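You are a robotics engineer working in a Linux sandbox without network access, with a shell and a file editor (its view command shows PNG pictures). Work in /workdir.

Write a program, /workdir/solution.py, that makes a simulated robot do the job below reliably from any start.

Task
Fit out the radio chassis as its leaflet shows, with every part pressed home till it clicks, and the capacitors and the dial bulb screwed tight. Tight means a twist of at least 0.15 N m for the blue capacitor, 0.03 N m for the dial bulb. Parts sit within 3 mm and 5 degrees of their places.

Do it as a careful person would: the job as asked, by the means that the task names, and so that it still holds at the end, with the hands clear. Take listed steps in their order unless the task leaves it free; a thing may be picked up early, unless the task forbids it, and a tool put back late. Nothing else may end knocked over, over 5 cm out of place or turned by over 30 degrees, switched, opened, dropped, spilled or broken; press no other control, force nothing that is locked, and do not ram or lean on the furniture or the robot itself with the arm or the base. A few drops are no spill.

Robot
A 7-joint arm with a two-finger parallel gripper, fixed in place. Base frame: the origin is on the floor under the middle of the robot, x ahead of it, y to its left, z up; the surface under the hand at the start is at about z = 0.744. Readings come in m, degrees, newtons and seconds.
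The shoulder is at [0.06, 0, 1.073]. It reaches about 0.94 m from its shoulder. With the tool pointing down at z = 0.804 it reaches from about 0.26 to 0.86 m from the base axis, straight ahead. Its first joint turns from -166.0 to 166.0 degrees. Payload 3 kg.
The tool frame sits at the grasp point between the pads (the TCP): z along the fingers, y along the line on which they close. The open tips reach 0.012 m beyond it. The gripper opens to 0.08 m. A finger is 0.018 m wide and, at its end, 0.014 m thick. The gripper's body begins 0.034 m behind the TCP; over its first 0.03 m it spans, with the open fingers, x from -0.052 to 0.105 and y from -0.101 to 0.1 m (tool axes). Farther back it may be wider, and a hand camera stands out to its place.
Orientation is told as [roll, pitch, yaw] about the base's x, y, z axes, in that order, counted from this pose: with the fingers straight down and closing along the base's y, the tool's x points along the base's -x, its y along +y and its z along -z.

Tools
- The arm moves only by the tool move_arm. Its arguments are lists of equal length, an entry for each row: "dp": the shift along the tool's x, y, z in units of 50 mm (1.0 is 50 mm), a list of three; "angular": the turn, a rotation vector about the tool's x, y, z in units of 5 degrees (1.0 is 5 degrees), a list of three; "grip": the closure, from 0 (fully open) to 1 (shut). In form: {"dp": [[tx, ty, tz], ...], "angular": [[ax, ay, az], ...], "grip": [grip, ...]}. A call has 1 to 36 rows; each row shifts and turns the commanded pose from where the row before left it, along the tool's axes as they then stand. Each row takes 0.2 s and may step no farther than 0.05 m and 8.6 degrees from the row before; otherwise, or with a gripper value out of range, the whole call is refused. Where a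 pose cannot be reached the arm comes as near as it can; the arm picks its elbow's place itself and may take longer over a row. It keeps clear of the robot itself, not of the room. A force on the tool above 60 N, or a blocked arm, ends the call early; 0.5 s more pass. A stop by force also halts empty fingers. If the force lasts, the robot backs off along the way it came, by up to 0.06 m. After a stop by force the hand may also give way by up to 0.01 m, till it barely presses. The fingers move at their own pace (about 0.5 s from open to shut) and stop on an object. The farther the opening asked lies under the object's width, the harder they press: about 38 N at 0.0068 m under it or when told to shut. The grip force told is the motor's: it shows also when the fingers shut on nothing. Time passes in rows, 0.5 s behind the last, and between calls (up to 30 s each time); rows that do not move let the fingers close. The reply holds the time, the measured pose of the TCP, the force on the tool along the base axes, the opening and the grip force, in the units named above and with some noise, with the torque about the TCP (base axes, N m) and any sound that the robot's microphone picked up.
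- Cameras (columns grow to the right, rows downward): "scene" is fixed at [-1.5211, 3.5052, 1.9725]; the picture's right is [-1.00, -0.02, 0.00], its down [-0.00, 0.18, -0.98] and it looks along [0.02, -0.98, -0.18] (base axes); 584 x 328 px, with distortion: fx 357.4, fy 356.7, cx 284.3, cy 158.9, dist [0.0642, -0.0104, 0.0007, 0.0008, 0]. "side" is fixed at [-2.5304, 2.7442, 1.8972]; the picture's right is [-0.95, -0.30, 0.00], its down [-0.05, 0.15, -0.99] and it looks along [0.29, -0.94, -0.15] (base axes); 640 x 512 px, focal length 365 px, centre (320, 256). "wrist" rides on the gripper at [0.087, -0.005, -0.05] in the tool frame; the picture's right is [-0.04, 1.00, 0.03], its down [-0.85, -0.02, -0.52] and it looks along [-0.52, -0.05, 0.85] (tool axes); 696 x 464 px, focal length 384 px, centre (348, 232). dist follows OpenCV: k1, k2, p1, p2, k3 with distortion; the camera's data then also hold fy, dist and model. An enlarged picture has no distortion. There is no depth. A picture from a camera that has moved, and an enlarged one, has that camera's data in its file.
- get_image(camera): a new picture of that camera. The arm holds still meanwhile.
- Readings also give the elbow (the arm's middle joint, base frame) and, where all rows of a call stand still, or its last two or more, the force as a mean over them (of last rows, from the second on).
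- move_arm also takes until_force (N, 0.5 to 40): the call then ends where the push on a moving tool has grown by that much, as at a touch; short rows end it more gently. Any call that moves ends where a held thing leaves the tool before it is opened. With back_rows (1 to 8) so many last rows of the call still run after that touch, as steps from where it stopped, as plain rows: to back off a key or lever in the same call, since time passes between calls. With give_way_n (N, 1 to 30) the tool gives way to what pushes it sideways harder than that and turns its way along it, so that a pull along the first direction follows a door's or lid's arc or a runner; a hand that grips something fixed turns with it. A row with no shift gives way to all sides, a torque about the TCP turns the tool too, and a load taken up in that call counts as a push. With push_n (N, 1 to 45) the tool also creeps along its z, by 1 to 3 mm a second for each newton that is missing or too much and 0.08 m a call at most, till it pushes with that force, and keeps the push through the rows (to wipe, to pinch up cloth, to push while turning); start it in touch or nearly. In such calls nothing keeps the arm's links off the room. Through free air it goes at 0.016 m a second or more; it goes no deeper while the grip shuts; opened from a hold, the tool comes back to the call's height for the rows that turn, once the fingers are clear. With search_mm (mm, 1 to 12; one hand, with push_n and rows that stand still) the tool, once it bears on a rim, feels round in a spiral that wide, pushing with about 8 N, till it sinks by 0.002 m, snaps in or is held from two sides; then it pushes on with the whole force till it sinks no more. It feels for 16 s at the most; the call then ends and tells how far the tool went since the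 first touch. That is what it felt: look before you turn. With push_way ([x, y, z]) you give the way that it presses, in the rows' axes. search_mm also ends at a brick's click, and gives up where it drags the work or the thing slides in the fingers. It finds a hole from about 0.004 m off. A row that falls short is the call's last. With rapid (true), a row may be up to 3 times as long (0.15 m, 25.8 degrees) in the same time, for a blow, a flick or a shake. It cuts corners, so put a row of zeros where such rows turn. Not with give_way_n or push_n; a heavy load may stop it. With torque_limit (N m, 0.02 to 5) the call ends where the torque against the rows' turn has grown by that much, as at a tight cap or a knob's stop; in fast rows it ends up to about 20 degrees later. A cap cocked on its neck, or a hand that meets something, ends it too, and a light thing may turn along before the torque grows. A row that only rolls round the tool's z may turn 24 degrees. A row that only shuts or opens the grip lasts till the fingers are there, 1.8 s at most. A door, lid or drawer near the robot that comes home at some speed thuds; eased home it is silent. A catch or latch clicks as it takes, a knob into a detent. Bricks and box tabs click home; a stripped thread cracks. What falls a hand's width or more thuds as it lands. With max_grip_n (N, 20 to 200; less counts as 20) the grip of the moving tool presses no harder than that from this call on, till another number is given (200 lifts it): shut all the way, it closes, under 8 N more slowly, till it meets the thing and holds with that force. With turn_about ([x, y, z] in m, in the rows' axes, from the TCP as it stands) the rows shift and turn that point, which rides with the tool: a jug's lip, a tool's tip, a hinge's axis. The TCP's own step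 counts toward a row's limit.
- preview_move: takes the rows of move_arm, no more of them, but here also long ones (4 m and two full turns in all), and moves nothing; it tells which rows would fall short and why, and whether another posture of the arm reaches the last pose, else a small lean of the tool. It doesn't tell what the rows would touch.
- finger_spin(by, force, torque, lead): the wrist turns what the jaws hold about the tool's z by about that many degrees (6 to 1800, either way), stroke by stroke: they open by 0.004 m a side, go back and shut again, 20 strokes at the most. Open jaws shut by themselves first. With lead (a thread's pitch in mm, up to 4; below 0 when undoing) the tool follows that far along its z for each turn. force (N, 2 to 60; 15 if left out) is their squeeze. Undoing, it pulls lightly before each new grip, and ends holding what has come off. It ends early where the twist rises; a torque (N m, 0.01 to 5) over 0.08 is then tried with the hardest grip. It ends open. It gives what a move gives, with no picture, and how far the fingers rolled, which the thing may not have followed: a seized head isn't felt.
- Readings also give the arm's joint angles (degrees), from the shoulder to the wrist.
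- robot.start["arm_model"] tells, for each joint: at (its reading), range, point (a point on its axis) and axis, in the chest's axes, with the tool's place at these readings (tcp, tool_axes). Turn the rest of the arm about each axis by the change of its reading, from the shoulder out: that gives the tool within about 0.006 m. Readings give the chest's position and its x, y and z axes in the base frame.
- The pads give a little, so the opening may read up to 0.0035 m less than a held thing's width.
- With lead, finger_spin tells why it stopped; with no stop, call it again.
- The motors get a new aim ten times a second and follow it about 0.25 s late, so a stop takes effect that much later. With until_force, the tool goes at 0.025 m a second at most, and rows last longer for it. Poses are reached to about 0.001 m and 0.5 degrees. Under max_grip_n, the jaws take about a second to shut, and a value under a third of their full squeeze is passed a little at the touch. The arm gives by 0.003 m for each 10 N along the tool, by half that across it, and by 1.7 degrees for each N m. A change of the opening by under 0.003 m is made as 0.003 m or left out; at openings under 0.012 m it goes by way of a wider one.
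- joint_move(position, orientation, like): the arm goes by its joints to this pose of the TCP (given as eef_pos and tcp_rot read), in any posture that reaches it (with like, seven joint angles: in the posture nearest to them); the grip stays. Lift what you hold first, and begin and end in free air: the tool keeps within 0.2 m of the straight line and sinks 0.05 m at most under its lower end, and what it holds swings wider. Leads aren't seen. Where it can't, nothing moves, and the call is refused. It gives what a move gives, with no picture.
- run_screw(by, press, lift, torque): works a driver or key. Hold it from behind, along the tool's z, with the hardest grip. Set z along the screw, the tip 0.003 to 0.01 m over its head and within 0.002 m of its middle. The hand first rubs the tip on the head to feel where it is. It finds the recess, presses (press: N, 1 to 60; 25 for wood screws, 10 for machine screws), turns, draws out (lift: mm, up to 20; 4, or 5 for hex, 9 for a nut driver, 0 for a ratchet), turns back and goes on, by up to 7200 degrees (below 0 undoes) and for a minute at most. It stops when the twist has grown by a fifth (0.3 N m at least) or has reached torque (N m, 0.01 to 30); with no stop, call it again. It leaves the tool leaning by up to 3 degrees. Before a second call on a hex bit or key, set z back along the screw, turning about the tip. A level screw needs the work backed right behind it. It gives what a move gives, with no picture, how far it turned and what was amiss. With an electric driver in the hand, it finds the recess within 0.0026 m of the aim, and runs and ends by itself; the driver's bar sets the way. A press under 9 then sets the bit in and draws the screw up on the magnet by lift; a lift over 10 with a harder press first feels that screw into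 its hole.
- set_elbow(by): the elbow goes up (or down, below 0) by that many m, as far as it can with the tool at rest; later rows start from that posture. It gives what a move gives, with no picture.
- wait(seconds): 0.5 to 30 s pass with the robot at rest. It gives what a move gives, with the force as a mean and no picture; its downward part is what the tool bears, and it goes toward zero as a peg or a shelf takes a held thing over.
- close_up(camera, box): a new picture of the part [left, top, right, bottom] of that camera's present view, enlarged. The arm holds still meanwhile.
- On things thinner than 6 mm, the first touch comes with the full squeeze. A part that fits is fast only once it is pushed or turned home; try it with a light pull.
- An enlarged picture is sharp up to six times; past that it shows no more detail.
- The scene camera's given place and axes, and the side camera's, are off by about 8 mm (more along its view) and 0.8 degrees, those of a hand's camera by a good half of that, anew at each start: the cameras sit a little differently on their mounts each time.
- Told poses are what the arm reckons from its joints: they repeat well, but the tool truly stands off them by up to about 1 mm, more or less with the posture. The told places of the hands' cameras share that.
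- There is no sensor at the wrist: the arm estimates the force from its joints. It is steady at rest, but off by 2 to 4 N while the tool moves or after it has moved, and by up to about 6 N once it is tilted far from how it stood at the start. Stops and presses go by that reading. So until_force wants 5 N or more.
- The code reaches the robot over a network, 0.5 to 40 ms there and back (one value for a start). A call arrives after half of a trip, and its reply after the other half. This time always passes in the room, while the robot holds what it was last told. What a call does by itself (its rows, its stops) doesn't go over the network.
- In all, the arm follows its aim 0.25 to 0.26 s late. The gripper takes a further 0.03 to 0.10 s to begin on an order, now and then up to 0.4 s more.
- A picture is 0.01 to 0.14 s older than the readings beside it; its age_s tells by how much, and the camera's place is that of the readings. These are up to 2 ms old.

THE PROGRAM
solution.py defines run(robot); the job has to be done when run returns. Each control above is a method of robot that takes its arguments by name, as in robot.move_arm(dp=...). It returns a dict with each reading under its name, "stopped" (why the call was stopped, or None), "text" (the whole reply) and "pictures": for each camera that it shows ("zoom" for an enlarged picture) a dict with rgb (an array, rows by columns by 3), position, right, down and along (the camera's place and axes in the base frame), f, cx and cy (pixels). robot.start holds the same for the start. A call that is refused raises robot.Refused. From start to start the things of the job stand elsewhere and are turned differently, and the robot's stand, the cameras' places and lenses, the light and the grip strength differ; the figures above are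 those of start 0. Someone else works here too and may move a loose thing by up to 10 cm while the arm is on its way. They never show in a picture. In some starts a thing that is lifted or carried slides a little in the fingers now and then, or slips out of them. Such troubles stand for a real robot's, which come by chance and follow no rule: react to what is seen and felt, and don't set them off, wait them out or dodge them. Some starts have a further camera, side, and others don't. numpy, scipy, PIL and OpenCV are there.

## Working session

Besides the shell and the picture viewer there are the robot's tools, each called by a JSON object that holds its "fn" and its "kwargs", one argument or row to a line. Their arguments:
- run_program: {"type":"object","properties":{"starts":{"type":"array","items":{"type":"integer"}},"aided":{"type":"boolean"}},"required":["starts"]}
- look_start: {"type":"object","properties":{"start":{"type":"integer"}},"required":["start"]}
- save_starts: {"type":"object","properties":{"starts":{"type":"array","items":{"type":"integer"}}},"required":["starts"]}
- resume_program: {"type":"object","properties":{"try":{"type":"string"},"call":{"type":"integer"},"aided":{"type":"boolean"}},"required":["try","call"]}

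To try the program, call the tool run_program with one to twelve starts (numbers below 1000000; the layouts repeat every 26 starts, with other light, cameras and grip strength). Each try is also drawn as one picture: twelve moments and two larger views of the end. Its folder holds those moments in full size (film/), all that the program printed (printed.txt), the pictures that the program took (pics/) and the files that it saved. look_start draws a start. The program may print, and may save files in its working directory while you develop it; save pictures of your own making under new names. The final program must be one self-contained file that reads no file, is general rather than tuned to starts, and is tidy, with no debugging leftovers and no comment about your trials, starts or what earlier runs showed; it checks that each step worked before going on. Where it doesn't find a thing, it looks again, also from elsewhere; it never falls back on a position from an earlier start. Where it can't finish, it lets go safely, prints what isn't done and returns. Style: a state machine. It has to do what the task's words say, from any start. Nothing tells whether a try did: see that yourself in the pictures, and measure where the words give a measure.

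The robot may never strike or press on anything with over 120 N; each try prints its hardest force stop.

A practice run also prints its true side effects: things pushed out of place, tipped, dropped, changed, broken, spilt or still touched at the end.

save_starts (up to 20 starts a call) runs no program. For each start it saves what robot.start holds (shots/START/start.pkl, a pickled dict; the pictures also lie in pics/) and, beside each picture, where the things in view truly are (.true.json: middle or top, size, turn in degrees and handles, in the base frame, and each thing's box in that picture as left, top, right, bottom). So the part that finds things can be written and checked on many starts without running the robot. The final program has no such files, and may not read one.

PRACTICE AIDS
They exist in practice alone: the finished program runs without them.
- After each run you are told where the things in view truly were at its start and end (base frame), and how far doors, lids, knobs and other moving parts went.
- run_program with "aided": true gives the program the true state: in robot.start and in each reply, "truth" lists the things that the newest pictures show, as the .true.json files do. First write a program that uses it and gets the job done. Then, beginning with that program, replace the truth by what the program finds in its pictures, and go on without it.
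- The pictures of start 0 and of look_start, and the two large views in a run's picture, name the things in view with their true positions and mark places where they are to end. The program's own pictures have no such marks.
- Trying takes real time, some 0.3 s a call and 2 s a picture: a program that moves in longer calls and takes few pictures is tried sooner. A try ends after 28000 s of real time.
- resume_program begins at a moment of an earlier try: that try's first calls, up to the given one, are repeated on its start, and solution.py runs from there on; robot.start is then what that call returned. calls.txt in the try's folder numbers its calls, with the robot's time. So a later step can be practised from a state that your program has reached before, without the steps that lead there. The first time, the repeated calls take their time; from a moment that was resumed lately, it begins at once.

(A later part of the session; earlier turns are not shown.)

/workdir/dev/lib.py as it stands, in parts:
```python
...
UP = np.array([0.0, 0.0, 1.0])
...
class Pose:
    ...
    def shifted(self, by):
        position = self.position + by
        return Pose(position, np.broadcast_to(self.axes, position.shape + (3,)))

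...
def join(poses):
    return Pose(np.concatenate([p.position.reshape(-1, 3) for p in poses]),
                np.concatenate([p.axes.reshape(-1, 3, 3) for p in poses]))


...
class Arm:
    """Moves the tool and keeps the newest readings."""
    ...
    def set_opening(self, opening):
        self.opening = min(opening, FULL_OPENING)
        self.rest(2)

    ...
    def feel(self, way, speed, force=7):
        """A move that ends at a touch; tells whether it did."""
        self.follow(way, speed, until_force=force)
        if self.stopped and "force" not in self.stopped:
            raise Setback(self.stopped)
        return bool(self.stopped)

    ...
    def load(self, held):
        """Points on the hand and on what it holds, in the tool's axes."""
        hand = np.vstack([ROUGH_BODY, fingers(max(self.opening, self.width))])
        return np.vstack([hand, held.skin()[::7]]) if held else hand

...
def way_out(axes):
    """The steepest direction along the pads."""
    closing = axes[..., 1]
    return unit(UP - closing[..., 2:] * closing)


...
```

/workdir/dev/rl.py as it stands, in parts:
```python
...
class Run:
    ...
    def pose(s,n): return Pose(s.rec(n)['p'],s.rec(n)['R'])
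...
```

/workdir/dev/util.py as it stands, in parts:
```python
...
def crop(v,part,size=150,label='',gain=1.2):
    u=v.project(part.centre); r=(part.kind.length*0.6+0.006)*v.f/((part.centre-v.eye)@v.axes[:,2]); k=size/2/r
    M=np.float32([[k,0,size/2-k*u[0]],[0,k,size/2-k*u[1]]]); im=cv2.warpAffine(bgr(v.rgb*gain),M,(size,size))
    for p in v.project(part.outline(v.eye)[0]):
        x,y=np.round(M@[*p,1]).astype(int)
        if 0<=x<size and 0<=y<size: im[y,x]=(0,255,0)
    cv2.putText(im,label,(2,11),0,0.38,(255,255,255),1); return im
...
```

View /workdir/pics/ends.png

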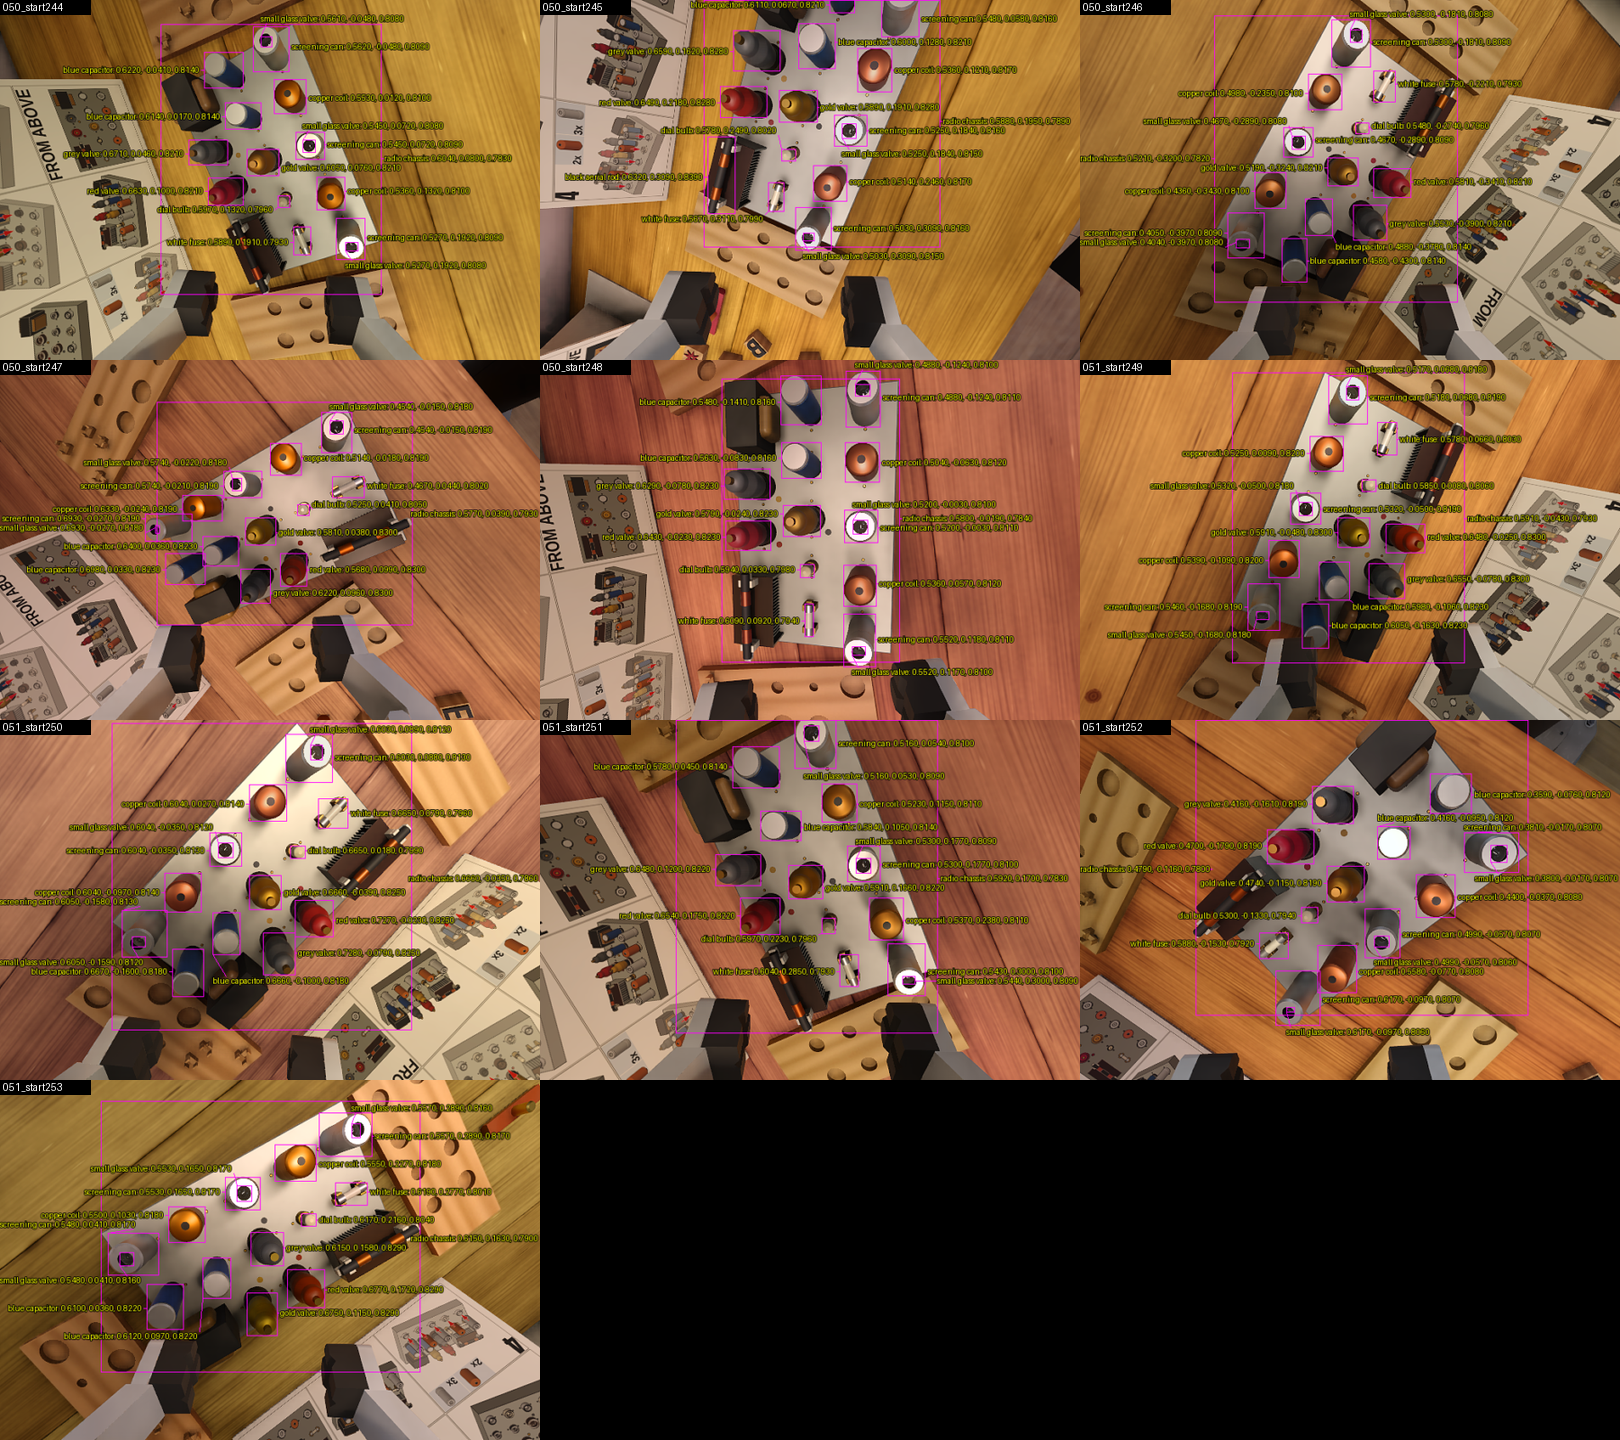

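View /workdir/pics/leaves.png

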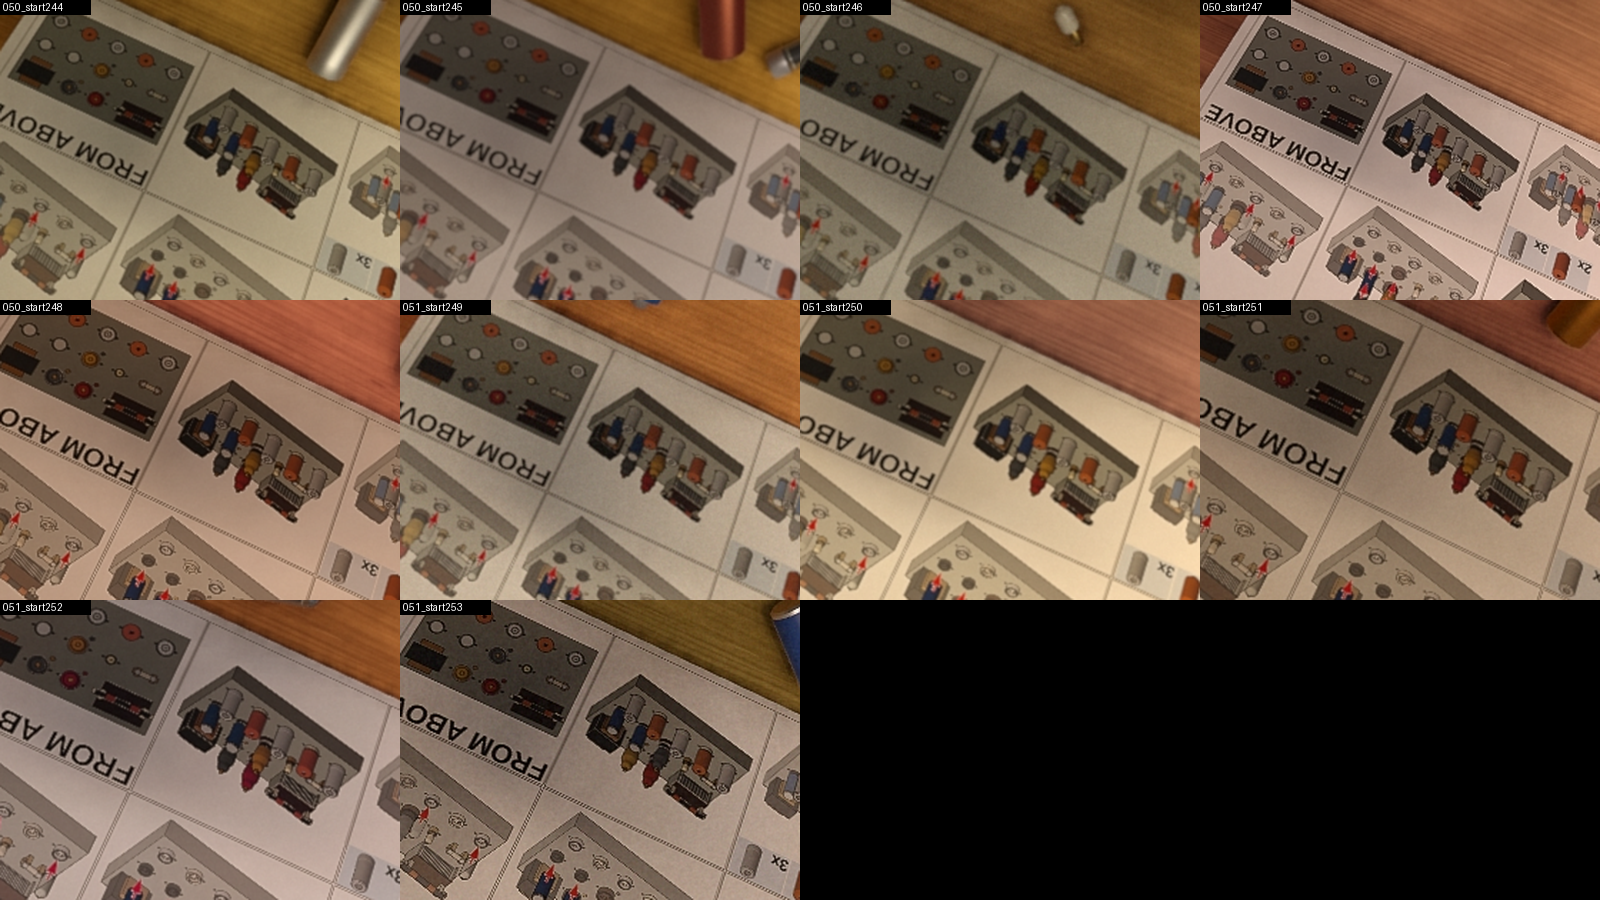

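```bash
cd /workdir && cp solution.py data/final_e7fe.py && grep -n finger_spin runs/051_start252/calls.txt | head -3; n=$(grep -m2 finger_spin runs/051_start252/calls.txt | tail -1 | cut -d' ' -f1); sed -n "$n,$((n+80))p" runs/051_start252/calls.txt | awk '{printf "%s:%s:%s ", $1,$2,substr($4,1,4)}' | fold -w 200; echo; cat dev/x0.py | head -40; grep -h "sight check fuse" runs/04[3567]_start*/log.txt | sed -E 's/.*off //' | tr '\n' ' ' | cut -c1-900
```

```text
198:198 337.1 s finger_spin
199:199 347.8 s finger_spin
374:374 656.9 s finger_spin
199:347.8:fing 200:348.7:move 201:350.1:move 202:351.1:wait 203:351.1:get_ 204:357.8:move 205:358.8:wait 206:358.9:get_ 207:361.5:move 208:362.5:wait 209:362.6:get_ 210:365.1:move 211:366.0:move 212:3
67.1:wait 213:367.1:get_ 214:368.2:move 215:370.0:move 216:371.1:move 217:372.8:move 218:375.9:move 219:377.3:move 220:380.6:move 221:381.7:move 222:383.0:move 223:384.2:move 224:386.4:move 225:387.4:
wait 226:387.4:get_ 227:389.5:move 228:390.5:wait 229:390.5:get_ 230:392.8:move 231:393.8:move 232:394.8:wait 233:394.8:get_ 234:396.0:move 235:398.1:move 236:399.2:wait 237:399.2:get_ 238:401.2:move 
239:402.2:wait 240:402.3:get_ 241:404.1:move 242:405.1:wait 243:405.1:get_ 244:407.2:move 245:408.2:wait 246:408.2:get_ 247:412.8:move 248:413.9:set_ 249:414.9:move 250:415.9:wait 251:415.9:get_ 252:4
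17.1:move 253:418.8:move 254:420.0:move 255:421.5:move 256:422.5:move 257:423.8:move 258:425.2:move 259:428.3:move 260:429.4:move 261:430.8:move 262:432.0:move 263:436.3:move 264:437.4:wait 265:437.4:
get_ 266:439.4:move 267:440.4:wait 268:440.5:get_ 269:442.8:move 270:443.7:move 271:444.6:move 272:446.2:move 273:447.3:move 274:448.9:move 275:450.4:move 276:454.4:move 277:455.4:wait 278:455.4:get_ 
279:456.2:move 
import pickle
np.set_printoptions(suppress=True,linewidth=200,precision=3,legacy='1.25')
class P:
    def __init__(s,r,run):
        s.r=r; s.Refused=r.Refused; s.start=dict(pickle.load(open(f'/workdir/runs/{run}/log.pkl','rb'))['start']); s.start.update(r.start)
    def __getattr__(s,n): return getattr(s.r,n)
def say(a,t): print(t,(a.pose.position*1000).round(1),np.degrees(a.pose.axes[:2,2]).round(1),a.force,a.width,'clicked',a.clicked,a.stopped[:40],flush=True)
def restore(robot,run,n):
    D=pickle.load(open(f'/workdir/runs/{run}/log.pkl','rb'))['data']; r=D[n-1]
    if 'wrist' not in robot.start['pictures']: robot.start['pictures']=robot.get_image(camera='wrist')['pictures']
    job=Job(Proxy(robot)); b=job.bench; b.camera.mount_error=r['err']; b.chassis=Placement(**r['chassis']); b.kinds={k:Kind(k,b.chassis.scale) for k in PROFILES}
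    part=lambda t:t and Part(b.kinds[t[0]],*t[1:])
    b.table=Table(Placement(**r['table'][0]),*r['table'][1:]); b.white=r['white']; b.cards=[Placement(**k) for k in r['cards']]
    b.holders=[Block(Placement(**h),(-60,60),(-135,135),HOLDER_TOP) for h in r['holders']]; b.loose=[part(t) for t in r['loose']]; b.seats=leaflet_seats(r['names'][5:8])
    for x,d in zip(b.seats,r['done']): x.done=d
    job.leaflet_read=True; job.held=part(r['held']); job.arm.opening=0 if job.held else job.arm.width
    Log.f=open('log.txt','w'); hook(job); return job
[ 0.1 -0.   0.3] [-0.1 -0.   0.1] [0.1 0.1 0.8] [-0.2 -0.1  0.1] [-0.3  0.1  0.2] [-0.   0.   0.7] [-0.1 -0.1  0.3] [-0.1 -0.1  0.6] [ 0.1 -0.3  1. ] [0.1 0.  0.5] [-0.1  0.  -0.6] [0.2 0.  0.9] [-0.2  0.   1.5] [-0.   0.  -0.1] [ 0.2 -0.1  0.1] [ 0.1 -0.2 -0. ] [-0.1 -0.   0.8] [-0.4 -0.1  0.2] [-0.   0.   0.2] [ 0.1 -0.2 -0.4] [-0.1 -0.1  0.4] [-0.1  0.   0.4] [-0.1 -0.1 -0.1] [-0.1 -0.   0.5] [-0.1 -0.  -0. ] [ 0.   0.2 -0.8] [-0.1 -0.   0.9] [-0.2  0.1 -0.7] [ 0.   0.1 -0.2] [-0.3 -0.   0.3] 
```

```bash
cd /workdir && for f in runs/045_start174 runs/047_start222 runs/047_start225 runs/046_start210; do echo == $f; grep -A12 "INSERT fuse" $f/log.txt | grep -v -E "held|chassis" | cut -c1-190 | head -10; done
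```

```text
== runs/045_start174
[399s #233 p60 cpu30] INSERT fuse
      #244 move_arm {'until_force': 7} [ 587.5 -153.5  806.2] F [-0.6, -0.1, 2.3] T [-0.05, -0.24, -0.22] w 0.0083 | stopped in row 10: UF
   short 2.9 aside [-0.1 -0.1]
[414s #244 p62 cpu30] PRESS fuse
      #245 move_arm {'push_n': 10} [ 587.6 -153.6  804.4] F [0.2, -0.1, 8.1] T [-0.04, -0.16, -0.19] w 0.0083 | mean force: [-0.05, -0.09, 7.57]
      #246 move_arm {'push_n': 18} [ 587.4 -153.7  803. ] F [-0.1, -0.2, 19.1] T [-0.02, 0.08, -0.19] w 0.0083 | mean force: [-0.19, 0.03, 15.7] / heard: snap
      #247 move_arm {'until_force': 7} [ 587.4 -153.7  803. ] F [0.8, -0.2, 2.8] T [-0.06, -0.07, -0.16] w 0.0083 | stopped in row 2: UF
[420s #249 p62 cpu30] CHECK fuse
== runs/047_start222
[355s #201 p53 cpu30] INSERT fuse
      #212 move_arm {'until_force': 7} [611.5  91.6 809.8] F [1.0, 0.5, 0.4] T [-0.1, 0.06, -0.17] w 0.0082 | stopped in row 10: UF
   short 3.9 aside [0.3 0.4]
[367s #212 p55 cpu30] PRESS fuse
      #213 move_arm {'push_n': 10} [611.5  91.6 809.5] F [-1.9, 0.8, 10.0] T [-0.03, 0.02, -0.17] w 0.0082 | mean force: [-1.31, 0.56, 9.16]
      #214 move_arm {'push_n': 18} [611.3  91.8 805.8] F [1.5, 0.6, 12.6] T [0.02, 0.1, -0.18] w 0.0082 | mean force: [-0.99, 0.86, 13.64] / heard: snap
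[373s #217 p55 cpu30] CHECK fuse
   sight check fuse s0.76 tilt 90 at [0.612 0.093 0.793] off [ 0.   0.2 -0.8]
== runs/047_start225
[354s #205 p53 cpu31] INSERT fuse
      #216 move_arm {'until_force': 7} [604.9 282.7 810.6] F [1.4, -0.5, 0.4] T [-0.08, 0.0, 0.2] w 0.0082 | stopped in row 10: UF
   short 4.9 aside [-0.   0.2]
[369s #216 p55 cpu31] PRESS fuse
      #217 move_arm {'push_n': 10} [604.9 282.8 809.8] F [-0.4, -0.4, 10.5] T [-0.15, 0.0, 0.15] w 0.0082 | mean force: [-0.12, -0.56, 8.63]
      #218 move_arm {'push_n': 18} [604.8 283.2 806.1] F [-1.4, 0.2, 11.6] T [-0.06, 0.03, 0.16] w 0.0082 | mean force: [-1.92, -1.06, 14.11] / heard: snap
      #219 move_arm {'until_force': 7} [604.9 283.2 806.1] F [1.0, 0.0, 0.3] T [-0.06, 0.02, 0.17] w 0.0082 | stopped in row 2: UF
[376s #221 p55 cpu31] CHECK fuse
== runs/046_start210
[301s #174 p48 cpu31] INSERT fuse
      #185 move_arm {'until_force': 7} [344.5 630.2 809.6] F [1.5, 0.2, -0.6] T [0.05, 0.03, -0.05] w 0.0083 | stopped in row 9: UF
   short 5.3 aside [-0.1  0.1]
[317s #185 p50 cpu31] PRESS fuse
      #186 move_arm {'push_n': 10} [344.5 630.3 808.8] F [-1.1, -1.0, 10.9] T [-0.01, -0.08, -0.06] w 0.0083 | mean force: [-0.72, -1.51, 9.09]
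      #187 move_arm {'push_n': 18} [344.2 630.5 805.3] F [-1.4, -3.5, 12.6] T [0.14, -0.03, -0.12] w 0.0083 | mean force: [-1.78, -3.16, 14.8] / heard: snap
      #188 move_arm {'until_force': 7} [344.2 630.4 804.8] F [0.5, -0.6, 0.1] T [0.14, -0.13, -0.1] w 0.0083 | stopped in row 2: UF
[323s #190 p50 cpu31] CHECK fuse
```

```bash
cd /workdir && sed -n "276,330p" runs/051_start252/calls.txt | awk '{printf "%s:%s:%s ", $1,$2,substr($4,1,4)}' | fold -w 200; echo; python3 - <<'E'
import glob,json,os,numpy as np
from PIL import Image,ImageDraw
d='runs/051_start252'
fs=sorted(glob.glob(d+'/pics/*_wrist.json'),key=lambda f:int(os.path.basename(f).split('_')[0]))
calls=[int(l.split()[0]) for l in open(d+'/calls.txt') if 'get_image' in l]
print(len(fs),len(calls))
fs=fs[-len(calls):]
P=np.array([0.588,-0.153,0.792]); tiles=[]
for c,f in zip(calls,fs):
    if not (275<c<335 or c>1245): continue
    j=json.load(open(f)); r=P-np.array(j['position']); z=r@j['along']
    if z<=0.03: continue
    u=j['cx']+j['f']*(r@j['right'])/z; v=j['cy']+j['f']*(r@j['down'])/z; h=j['f']*0.035/z
    if 20<u<676 and 20<v<444:
        im=Image.open(f.replace('.json','.png')).crop((int(u-h),int(v-h),int(u+h),int(v+h))).resize((260,260),Image.LANCZOS)
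        ImageDraw.Draw(im).text((3,1),f'call {c}',fill='cyan'); tiles.append(im)
m=Image.new('RGB',(1300,260*((len(tiles)+4)//5)))
for i,t in enumerate(tiles): m.paste(t,(260*(i%5),260*(i//5)))
m.save('pics/f252.png')
E
```

```text
276:454.4:move 277:455.4:wait 278:455.4:get_ 279:456.2:move 280:457.6:move 281:458.5:move 282:459.5:wait 283:459.6:get_ 284:460.4:move 285:462.9:move 286:464.3:move 287:465.6:move 288:466.6:move 289:4
67.7:move 290:469.1:move 291:470.1:wait 292:470.1:get_ 293:474.4:move 294:475.5:wait 295:475.5:get_ 296:477.9:move 297:479.0:wait 298:479.0:get_ 299:481.3:move 300:482.2:move 301:483.2:wait 302:483.3:
get_ 303:484.2:move 304:486.0:move 305:487.3:move 306:488.6:move 307:492.2:move 308:493.2:wait 309:493.3:get_ 310:494.1:move 311:495.0:move 312:495.9:move 313:497.0:wait 314:497.0:get_ 315:497.8:move 
316:500.6:move 317:501.7:move 318:503.1:move 319:504.0:move 320:509.2:move 321:510.6:move 322:511.7:move 323:512.8:wait 324:512.8:get_ 325:517.0:move 326:518.0:wait 327:518.0:get_ 328:520.3:move 329:5
21.3:wait 330:521.4:get_ 
238 237
```

View /workdir/pics/f252.png

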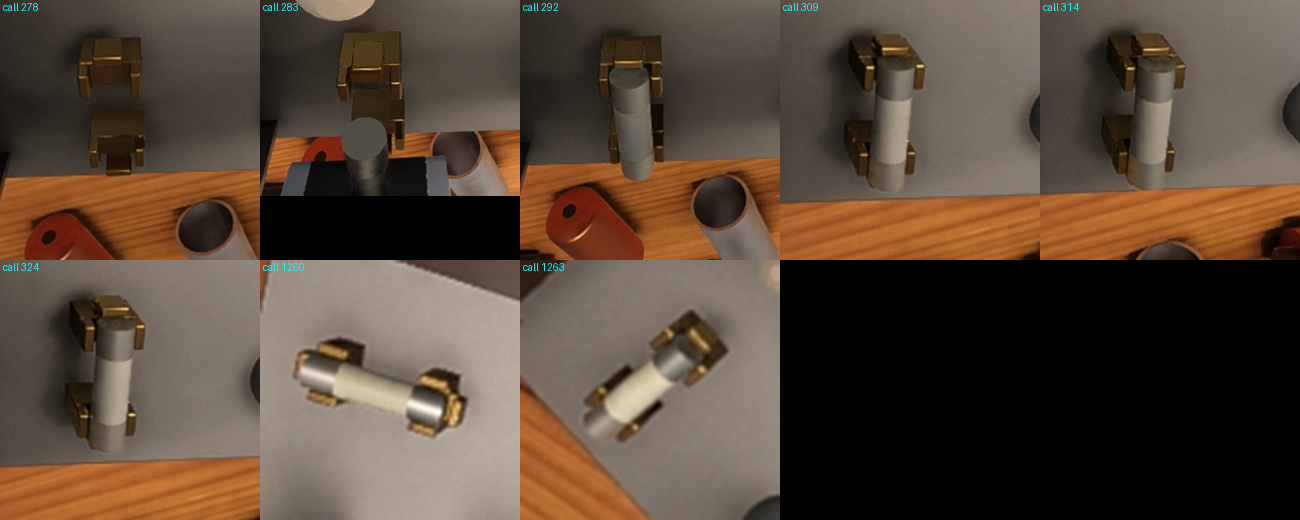

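```bash
cd /workdir && sed -n '/^def fit_part/,/^def colour/p' src/30_parts.py | head -90; grep -n "def " src/30_parts.py; cat dev/hook.py | head -60
```

```text
def fit_part(views, part, moves, reaches, hidden=nothing_hidden):
    """The part, shifted and turned by about the given moves, so that its outline lies on the views' edges."""
    x, fitted = np.zeros(len(moves)), part
    for reach in reaches:
        offsets, strength, slopes, sides, size = map(
            np.concatenate, zip(*(edges_near(v, fitted, reach, moves, hidden) for v in views)))
        offsets += (slopes @ x)[:, None]
        weight, finest = sides.sum(1), np.hypot(0.7 * size, 0.25 * MM)
        for width in np.geomspace(reach / 1.5, reach / 12, 12):
            blur = np.maximum(width, finest)
            match = strength * np.exp(-0.5 * ((offsets - (slopes @ x)[:, None]) / blur[:, None]) ** 2)
            total = (match ** 2).sum(1) + 1e-12
            weighted = slopes.T * (weight * total / (total + 0.2) / np.hypot(blur / 2, 2 * finest) ** 2)
            x = np.linalg.solve(weighted @ slopes + np.eye(len(x)), weighted @ ((match ** 2 * offsets).sum(1) / total))
        shift, twist = np.split(x @ moves, 2)
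        overall = match.max(1) @ weight / (weight.sum() + 5)
        score = 1 / np.mean((sides.sum(0) + 4) / (match.max(1) @ sides + 4 * overall + 1e-9))
        fitted = Part(part.kind, part.centre + shift, spin(twist) @ part.axis, score)
    return fitted


def colour_match(views, part, white, hidden=nothing_hidden):
4:def big_valve(colour):
42:    def __init__(self, name, scale):
57:    def spread_samples(self):
71:    def go_round(self, places):
77:    def radius_at(self, heights):
89:    def at(self, heights):
93:    def extent(self):
96:    def distance(self, points):
103:    def skin(self):
106:    def frame(self, toward=UP):
111:    def outline(self, eye):
116:        def facing_limit(face, place):
136:def revolve(places, angles):
142:def edges_near(view, part, reach, moves, hidden):
176:def nothing_hidden(points, eye):
180:def fit_part(views, part, moves, reaches, hidden=nothing_hidden):
201:def colour_match(views, part, white, hidden=nothing_hidden):
221:def fit_held(view, tool, part, hidden):
import pickle, time, sys, os
np.set_printoptions(suppress=True,linewidth=200,precision=3,legacy='1.25')
cv2.setNumThreads(1)
NAMES={'dial bulb':'dial bulb','white fuse':'fuse','black aerial rod':'aerial rod','red valve':'red valve','gold valve':'gold valve','grey valve':'grey valve','blue capacitor':'capacitor','small glass valve':'glass valve','copper coil':'coil','screening can':'screening can'}
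MAX_CALLS,MAX_REAL,T0=2600,170*60,time.time()
class Log:
    f=None; truth=[]; pics=0; calls=0; clock=0; data=[]; state=''; tool=None
def log(*a):
    print(*a,file=Log.f,flush=True)
def plain(p): return p and (p.kind.name,p.centre,p.axis,p.score)
def true_of(p):
    T=[t for t in Log.truth if NAMES.get(t['name'])==p.kind.name]
    return min(T,key=lambda t:np.linalg.norm(p.centre-t['centre'])) if T else None
def err(p,axes=np.eye(3)):
    t=true_of(p); return f"{p.kind.name} s{p.score:.2f} tilt {angle_between(p.axis,UP):.0f}"+(f" (true {t['tilt']}) err {((p.centre-t['centre'])@axes*1000).round(1)}" if t else f' at {p.centre}')
class Proxy:
    def __init__(s,r): s.r=r; s.start=r.start; s.Refused=r.Refused
    def __getattr__(s,n):
        def f(**k):
            if Log.calls>=MAX_CALLS or time.time()-T0>MAX_REAL: raise SystemExit('dev limit')
            d=getattr(s.r,n)(**k); Log.calls+=1; Log.clock=d.get('clock',Log.clock)
            if n=='get_image':
                Log.pics+=1; Log.truth=d.get('truth') or []
                if 'heard' in d['text']: log('      get_image',re.findall('heard.*',d['text']))
            else:
                extra=[l for l in d['text'].split('\n') if l and not l.startswith(('clock','eef_pos','tcp_rot','ft_force','wrist_torque','grip_width','finger_force','joint angles','elbow','chest','joints allow','stops so far'))]
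                if d['stopped'] or (Log.state in('pick','make_room') and k.get('grip')==[1,1]) or (Log.state in('press','tamp') and d['ft_force'][2]>40) or 'push_n' in k or k.get('until_force')==30 or n=='finger_spin' or any('heard' in l or 'reach' in l or 'short' in l for l in extra):
                    log(f'      #{Log.calls}',n,{a:b for a,b in k.items() if a not in('dp','angular','grip','push_way')},np.array(d['eef_pos'])*1000,'F',d['ft_force'],'T',d['wrist_torque'],'w',d['grip_width'],'|',' / '.join(extra).replace("the force on the tool changed by as much as was asked; the commanded pose now lies on the row's line, as far along as the tool got",'UF')[:400])
            return d
        return f
def hook(job):
    import types
    bench,arm=job.bench,job.arm
    def wrap(name):
        f=getattr(job,name)
        def g():
            Log.state=name
            if name!='choose': log(f'[{Log.clock:.0f}s #{Log.calls} p{Log.pics} cpu{time.process_time():.0f}] {name.upper()}',job.seat and job.seat.name)
            try: r=f()
            except (ValueError,IndexError,TypeError,AttributeError,KeyError,cv2.error):
                import traceback; log('   !! ERROR',traceback.format_exc()); raise Setback('error')
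            except Setback as e: log('   !! SETBACK',e,arm.pose.position,np.degrees(arm.joints).round()); raise
            if name=='choose' and r is State.PICK:
                h=job.grasp.pose.to_tool(job.part); A=job.grasp.pose.axes
                log(f'   grasp {job.part.kind.name} use{job.grasp.use} c{job.grasp.cost:.1f} skew{np.degrees(np.arcsin(np.clip(h.axis[1],-1,1))):.0f} lean{np.degrees(np.arcsin(np.clip(-h.axis[2],-1,1))):.0f} roll{np.degrees(np.arcsin(A[2,1])):.0f} at {(h.centre*1000).round()} w{job.grasp.width*1000:.1f} open{job.grasp.opening*1000:.0f} xyz {job.part.centre}')
            if name in('inspect','search'):
                for p in bench.just_seen: log('   saw',err(p))
            if name in('inspect','search','survey') and bench.missing(): log('   MISSING',dict(bench.missing()))
            if name=='survey': log('   found',[(p.kind.name,round(p.score,2)) for p in bench.loose],'scale',bench.chassis.scale)
            if name=='read': log('   ',[s.name for s in bench.seats[5:8]])
            if name in('insert','press') and job.held and job.seating: log(f'   short {job.short_of_seat()*1000:.1f} aside',((arm.pose.position-job.seating.pose.position)*1000).round(1)[:2])
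            return r
        setattr(job,name,g)
    for s in State:
        if s is not State.DONE: wrap(s.name.lower())
    shoot=bench.camera.shoot
    def shoot2():
        v=shoot()
        Log.data.append(dict(pic=Log.pics,call=Log.calls,state=Log.state,p=arm.pose.position,R=arm.pose.axes,w=arm.width,q=arm.joints,truth=Log.truth,held=plain(job.held),part=plain(job.part),seat=job.seat and vars(job.seat).copy(),chassis=bench.chassis and vars(bench.chassis).copy(),err=bench.camera.mount_error,white=bench.white,loose=[plain(p) for p in bench.loose],done=[s.done for s in bench.seats],names=[s.name for s in bench.seats],
            table=bench.table and (vars(bench.table.frame),bench.table.low,bench.table.high),cards=[vars(k) for k in bench.cards],holders=[vars(h.frame) for h in bench.holders]))
```

```bash
cd /workdir && cat > solution.py <<'E'
def run(robot):
    print([l for l in robot.start["text"].split("\n") if l.startswith(("eef", "tcp", "ft_", "grip", "heard", "mean", "stopped"))])
    for t in robot.get_image(camera="wrist").get("truth", []):
        if "fuse" in t["name"] or "chassis" in t["name"]:
            print(t)
E
grep -h "sight check fuse" runs/0{29,32,33,34,35,37,38,40,41,42,44}_start*/log.txt 2>/dev/null | sed -E 's/.*tilt //' | cut -c1-70 | head -60; echo; grep -h "sight check" runs/0{33,34,35,37,38,40,41,42,44}_start*/log.txt 2>/dev/null | grep true | sed -E 's/.*check (.*) s[0-9.]+ tilt.*true ([-0-9.]+)\).*/\1 \2/' | sort | uniq -c
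```

```text
90 (true 24) err [-0.1  0.5  0. ] off [-0.4 -0.  -0.2]
90 (true 8) err [ 0.2 -0.4  1.7] off [-0.  -0.2  1.5]
90 (true 29) err [0.1 0.3 0.7] off [ 0.1 -0.   0.9]
90 (true 6) err [ 0.2 -0.7  1.2] off [ 0.  -0.1  0.5]
90 (true 22) err [0.2 0.3 0.5] off [-0.3 -0.4  0.9]
90 (true 9) err [-0.6 -0.6  0.5] off [-0.  -0.1  0. ]
90 (true 12) err [ 0.1 -0.3 -0.5] off [-0.1  0.  -0.1]
90 (true 7) err [ 0.1  0.1 -0.1] off [-0.  -0.   0.2]
90 (true 8) err [-1.2 -0.6 -0.6] off [-0.1  0.  -0.1]
90 (true 25) err [ 0.7 -0.3  0. ] off [-0.1 -0.   0.1]
90 (true 11) err [-0.1 -1.   0.6] off [ 0.1 -0.   0.4]
90 (true 10) err [ 0.2 -0.1  0.8] off [0.1 0.1 0.9]
90 (true 11) err [-1.5  0.3  0.7] off [0.1 0.1 0.9]
90 (true 6) err [-0.3 -0.3 -0.2] off [-0.1 -0.1  0.4]
90 (true 4) err [0.7 1.4 0. ] off [ 0.  -0.1 -0.1]
90 (true 21) err [-0.5  0.4 -0.2] off [ 0.  -0.   0.3]
90 (true 10) err [-0.1  1.  -1.5] off [-0.2  0.   0. ]
90 (true 2) err [ 0.4 -2.1  1.3] off [0.1 0.1 1.3]
90 (true 25) err [ 0.9 -1.6  0.2] off [-0.2  0.1  0.7]
90 (true 5) err [ 0.4 -0.9  0.7] off [-0.2  0.   0.6]
90 (true 10) err [0.4 0.9 0.3] off [-0.1  0.1  0. ]
90 (true 5) err [-0.5  0.6 -1. ] off [-0.   0.1 -0.3]
90 (true 7) err [-1.1 -0.1 -0.2] off [0.1 0.3 0.8]
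90 (true 11) err [ 0.3 -0.3  0.5] off [ 0.1 -0.   0.5]
90 (true 6) err [ 0.4  0.8 -0.2] off [ 0.1 -0.2 -0.6]
90 (true 12) err [-0.5 -0.3  1.6] off [ 0.2 -0.1  1.8]
90 (true 25) err [0.7 0.5 1.5] off [-0.1 -0.1  1.1]
90 (true 44) err [-1.5  0.6  0.3] off [0.1 0.3 1. ]
90 (true 7) err [-1.1  0.3  0.8] off [0.1 0.  0.9]
90 (true 6) err [ 0.8 -0.5  0.4] off [-0.1  0.   0.4]
90 (true 6) err [0.5 0.3 2.3] off [ 0.3 -0.   1.6]
90 (true 11) err [-1.1  1.8  0.5] off [-0.1 -0.   0.5]
90 (true 7) err [ 0.4 -0.2  0.1] off [-0.   0.   0.5]
90 (true 10) err [ 0.4  1.4 -0.5] off [-0.   0.1  0. ]
90 (true 27) err [0.3 1.6 1.3] off [-0.2 -0.2  1.2]
90 (true 6) err [0.1 1.6 0. ] off [0.1 0.  0.3]
90 (true 7) err [-0.9 -0.4  0.4] off [-0.1 -0.2  0.9]
90 (true 11) err [ 0.4 -2.5 -0.9] off [ 0.  -0.  -0.2]
90 (true 8) err [-0.3  0.6 -0.7] off [ 0.1 -0.   0.4]
90 (true 8) err [0.2 0.5 0.7] off [-0.1 -0.   0.9]
90 (true 7) err [-0.4 -0.2  0.2] off [-0.  -0.1 -0. ]
90 (true 11) err [-0.6 -0.1  0.1] off [-0.   0.   0.6]
90 (true 29) err [ 0.3 -0.6 -1. ] off [-0.1  0.1 -0.4]
90 (true 8) err [1.1 0.5 0.1] off [-0.1 -0.  -0.5]
90 (true 7) err [-0.8 -0.2 -0.2] off [ 0.1 -0.1 -0.1]
90 (true 22) err [ 0.6 -1.9 -0.4] off [-0.2  0.  -0.3]
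90 (true 12) err [ 1.3 -0.3 -0.6] off [-0.4 -0.1 -0.2]
90 (true 10) err [-0.1 -0.3 -0.2] off [-0.1  0.1  0. ]
90 (true 10) err [-0.7 -1.3 -0.8] off [-0.   0.   0.3]
90 (true 8) err [0.6 0.1 0.3] off [-0.  -0.   0.5]

      1 aerial rod 1
      2 aerial rod 10
      1 aerial rod 13
      2 aerial rod 2
      1 aerial rod 27
      1 aerial rod 3
      3 aerial rod 4
      2 aerial rod 45
      2 aerial rod 5
      2 aerial rod 6
      1 aerial rod 63
      5 aerial rod 8
     21 aerial rod 9
     83 capacitor 0
     83 coil 0
     46 dial bulb 0
      6 fuse 10
      6 fuse 11
      2 fuse 12
      1 fuse 2
      1 fuse 21
      1 fuse 22
      3 fuse 25
      1 fuse 27
      1 fuse 29
      1 fuse 4
      1 fuse 44
      2 fuse 5
      5 fuse 6
      7 fuse 7
      5 fuse 8
    104 glass valve 0
     17 glass valve 1
     35 gold valve 0
      5 gold valve 1
     31 grey valve 0
      9 grey valve 1
     30 red valve 0
     10 red valve 1
    115 screening can 0
```

{"fn": "resume_program", "kwargs": {
  "try": "051_start252",
  "call": 292,
  "aided": true
}}

```text
start 252: the program ran to its end; ended at 470 s after 1 calls; force stops 0; side effects: none; picture: runs/052_start252/film.png
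truly, at the start (base frame, m): radio chassis middle [0.479, -0.117, 0.78], turned 161.0 degrees; red valve middle [0.473, 0.069, 0.746], turned 156.0 degrees; grey valve middle [0.793, 0.167, 0.746], turned -19.0 degrees; gold valve middle [0.521, 0.155, 0.746], turned -177.0 degrees; small glass valve middle [0.605, 0.186, 0.74], turned 125.0 degrees; small glass valve middle [0.783, -0.071, 0.74], turned 18.0 degrees; small glass valve middle [0.798, -0.202, 0.74], turned 102.0 degrees; screening can middle [0.736, -0.156, 0.746], turned 2.0 degrees; copper coil middle [0.729, -0.084, 0.746], turned -108.0 degrees; letter e block middle [0.55, 0.258, 0.741], turned -111.0 degrees; letter b block middle [0.652, 0.234, 0.741], turned -101.0 degrees; letter l block middle [0.519, 0.364, 0.742], turned -114.0 degrees; valve holder middle [0.669, 0.092, 0.738], turned -93.0 degrees; red locking wedge middle [0.711, 0.221, 0.748], turned -86.0 degrees; letter s block middle [0.675, 0.333, 0.741], turned -65.0 degrees; star block middle [0.768, 0.341, 0.742], turned -55.0 degrees
truly, at the end (base frame, m): radio chassis middle [0.479, -0.117, 0.78], turned 161.0 degrees; red valve middle [0.473, 0.069, 0.746], turned 156.0 degrees; grey valve middle [0.793, 0.167, 0.746], turned -19.0 degrees; gold valve middle [0.521, 0.155, 0.746], turned -177.0 degrees; small glass valve middle [0.783, -0.071, 0.74], turned 18.0 degrees; small glass valve middle [0.798, -0.202, 0.74], turned 102.0 degrees; screening can middle [0.736, -0.156, 0.746], turned 2.0 degrees; copper coil middle [0.715, -0.228, 0.746], turned 4.0 degrees; copper coil middle [0.729, -0.084, 0.746], turned -108.0 degrees; blue capacitor middle [0.736, -0.309, 0.744], turned -107.0 degrees; dial bulb middle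 [0.53, -0.134, 0.794], turned 179.0 degrees; white fuse middle [0.588, -0.154, 0.792], turned -19.0 degrees; valve holder middle [0.669, 0.092, 0.738], turned -93.0 degrees; parts holder middle [0.649, -0.433, 0.745], turned -97.0 degrees; radio leaflet middle [0.935, -0.177, 0.865], turned -93.0 degrees
[]
{'name': 'radio chassis', 'centre': [0.479, -0.117, 0.78], 'size': [0.311, 0.195, 0.1], 'yaw': 161.0, 'tilt': 0, 'foot_top_z': [0.73, 0.831]}
{'name': 'white fuse', 'centre': [0.588, -0.154, 0.792], 'size': [0.037, 0.01, 0.01], 'yaw': -19.0, 'tilt': 44, 'foot_top_z': [0.785, 0.798]}
```

```bash
cd /workdir && cp data/final_e7fe.py solution.py && python3 - <<'E'
import glob,pickle,numpy as np
rows=[]
for f in sorted(glob.glob('runs/0[34]*_start*/log.pkl')):
    try: D=pickle.load(open(f,'rb'))['data']
    except Exception as e: continue
    for name,key in (('white fuse','fuse'),('black aerial rod','aerial rod')):
        for r in D:
            if r['state']=='check' and r['seat'] and r['seat']['name']==key:
                t=[t for t in r['truth'] if t['name']==name]; c=[t for t in r['truth'] if t['name']=='radio chassis']
                if t and c: rows.append((key[:4],t[0]['tilt'],round(1000*np.ptp(t[0]['foot_top_z'])),round(1000*(t[0]['centre'][2]-c[0]['centre'][2])),f[5:-8]))
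                break
for k in ('fuse','aeri'):
    print(k,' '.join(f'{r[1]}:{r[2]}:{r[3]}'+(f'({r[4]})' if r[2]>10 else '') for r in sorted(rows) if r[0]==k))
E
```

```text
fuse 6:10:10 6:10:10 6:11:9(040_start117) 6:11:9(041_start131) 7:10:10 7:10:10 7:10:10 7:10:10 7:11:9(041_start143) 7:11:11(038_start44) 8:11:10(041_start137) 8:11:10(041_start138) 8:11:10(042_start134) 8:11:10(042_start163) 9:10:-21 9:11:-22(034_start56) 9:11:-22(035_start70) 10:11:11(040_start122) 10:11:11(042_start142) 10:11:11(042_start149) 11:11:10(040_start120) 11:11:10(041_start136) 11:11:10(041_start145) 11:12:10(038_start83) 12:11:10(038_start91) 12:11:10(042_start141) 22:13:9(042_start139) 25:13:10(038_start92) 27:13:-22(035_start66) 27:13:10(041_start130) 29:13:10(042_start133) 44:14:11(038_start96)
aeri 2:10:49 2:10:49 3:11:50(038_start44) 4:11:50(038_start96) 4:11:50(040_start122) 4:11:50(042_start134) 5:11:50(038_start92) 8:10:47 8:11:47(041_start130) 8:11:49(040_start121) 9:10:47 9:11:-21(035_start59) 9:11:47(038_start85) 9:11:47(038_start91) 9:11:47(040_start117) 9:11:47(041_start137) 9:11:47(041_start138) 9:11:47(042_start139) 9:11:48(041_start136) 9:11:48(042_start133) 9:11:49(042_start149) 9:11:50(038_start83) 9:11:50(042_start135) 9:11:50(042_start142) 9:12:-22(034_start56) 9:12:50(042_start141) 10:11:48(040_start114) 10:11:50(040_start109) 13:11:47(042_start163) 45:14:47(041_start143)
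```

```bash
cd /workdir && cp dev/lib.py solution.py && cat >> solution.py <<'E'


def run(robot):
    arm = Arm(robot)
    arm.opening = arm.width
    out = way_out(arm.pose.axes)
    arm.feel(arm.pose.shifted(-0.045 * out), 0.015)
    arm.set_opening(0)
    print("gripped", arm.width, arm.force, arm.pose.position.round(4))
    for _ in range(4):
        r = robot.move_arm(dp=[(UP @ arm.pose.axes * 0.02).tolist()] + [[0, 0, 0]] * 3, angular=[[0, 0, 0]] * 4, grip=[1] * 4)
        print("up 1 mm", r["eef_pos"], r["ft_force"], re.findall("heard.*", r["text"]))
E
```

```text
(no output)
```

{"fn": "resume_program", "kwargs": {
  "try": "051_start252",
  "call": 292
}}

```text
start 252: the program ran to its end; ended at 482 s after 6 calls; force stops 0; side effects: chassis fuse is still touched; picture: runs/053_start252/film.png
truly, at the start (base frame, m): radio chassis middle [0.479, -0.117, 0.78], turned 161.0 degrees; red valve middle [0.473, 0.069, 0.746], turned 156.0 degrees; grey valve middle [0.793, 0.167, 0.746], turned -19.0 degrees; gold valve middle [0.521, 0.155, 0.746], turned -177.0 degrees; small glass valve middle [0.605, 0.186, 0.74], turned 125.0 degrees; small glass valve middle [0.783, -0.071, 0.74], turned 18.0 degrees; small glass valve middle [0.798, -0.202, 0.74], turned 102.0 degrees; screening can middle [0.736, -0.156, 0.746], turned 2.0 degrees; copper coil middle [0.729, -0.084, 0.746], turned -108.0 degrees; letter e block middle [0.55, 0.258, 0.741], turned -111.0 degrees; letter b block middle [0.652, 0.234, 0.741], turned -101.0 degrees; letter l block middle [0.519, 0.364, 0.742], turned -114.0 degrees; valve holder middle [0.669, 0.092, 0.738], turned -93.0 degrees; red locking wedge middle [0.711, 0.221, 0.748], turned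 -86.0 degrees; letter s block middle [0.675, 0.333, 0.741], turned -65.0 degrees; star block middle [0.768, 0.341, 0.742], turned -55.0 degrees
truly, at the end (base frame, m): radio chassis middle [0.48, -0.117, 0.78], turned 161.0 degrees; red valve middle [0.473, 0.069, 0.746], turned 156.0 degrees; grey valve middle [0.793, 0.167, 0.746], turned -19.0 degrees; gold valve middle [0.521, 0.155, 0.746], turned -177.0 degrees; screening can middle [0.736, -0.156, 0.746], turned 2.0 degrees; copper coil middle [0.729, -0.084, 0.746], turned -108.0 degrees; dial bulb middle [0.53, -0.135, 0.794], turned 179.0 degrees; white fuse middle [0.589, -0.155, 0.796], turned -19.0 degrees; valve holder middle [0.669, 0.092, 0.738], turned -93.0 degrees; parts holder middle [0.649, -0.433, 0.745], turned -97.0 degrees; radio leaflet middle [0.935, -0.177, 0.865], turned -93.0 degrees
gripped 0.0081 [-1.2  2.3  0.4] [ 0.5874 -0.154   0.802 ]
up 1 mm [0.5874, -0.154, 0.8021] [-1.3, 2.1, -2.4] []
up 1 mm [0.5874, -0.154, 0.8021] [-1.8, 2.3, -5.8] []
up 1 mm [0.5875, -0.1541, 0.8032] [-3.4, 3.1, -6.8] []
up 1 mm [0.5879, -0.1542, 0.8064] [1.3, 2.9, 0.0] ['heard: pop']
```

```bash
cd /workdir && cp data/final_e7fe.py solution.py && md5sum solution.py runs/051_start253/solution.py
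```

```text
e7fe60686cf3f5693a20a87ba0f9324c  solution.py
e7fe60686cf3f5693a20a87ba0f9324c  runs/051_start253/solution.py
```

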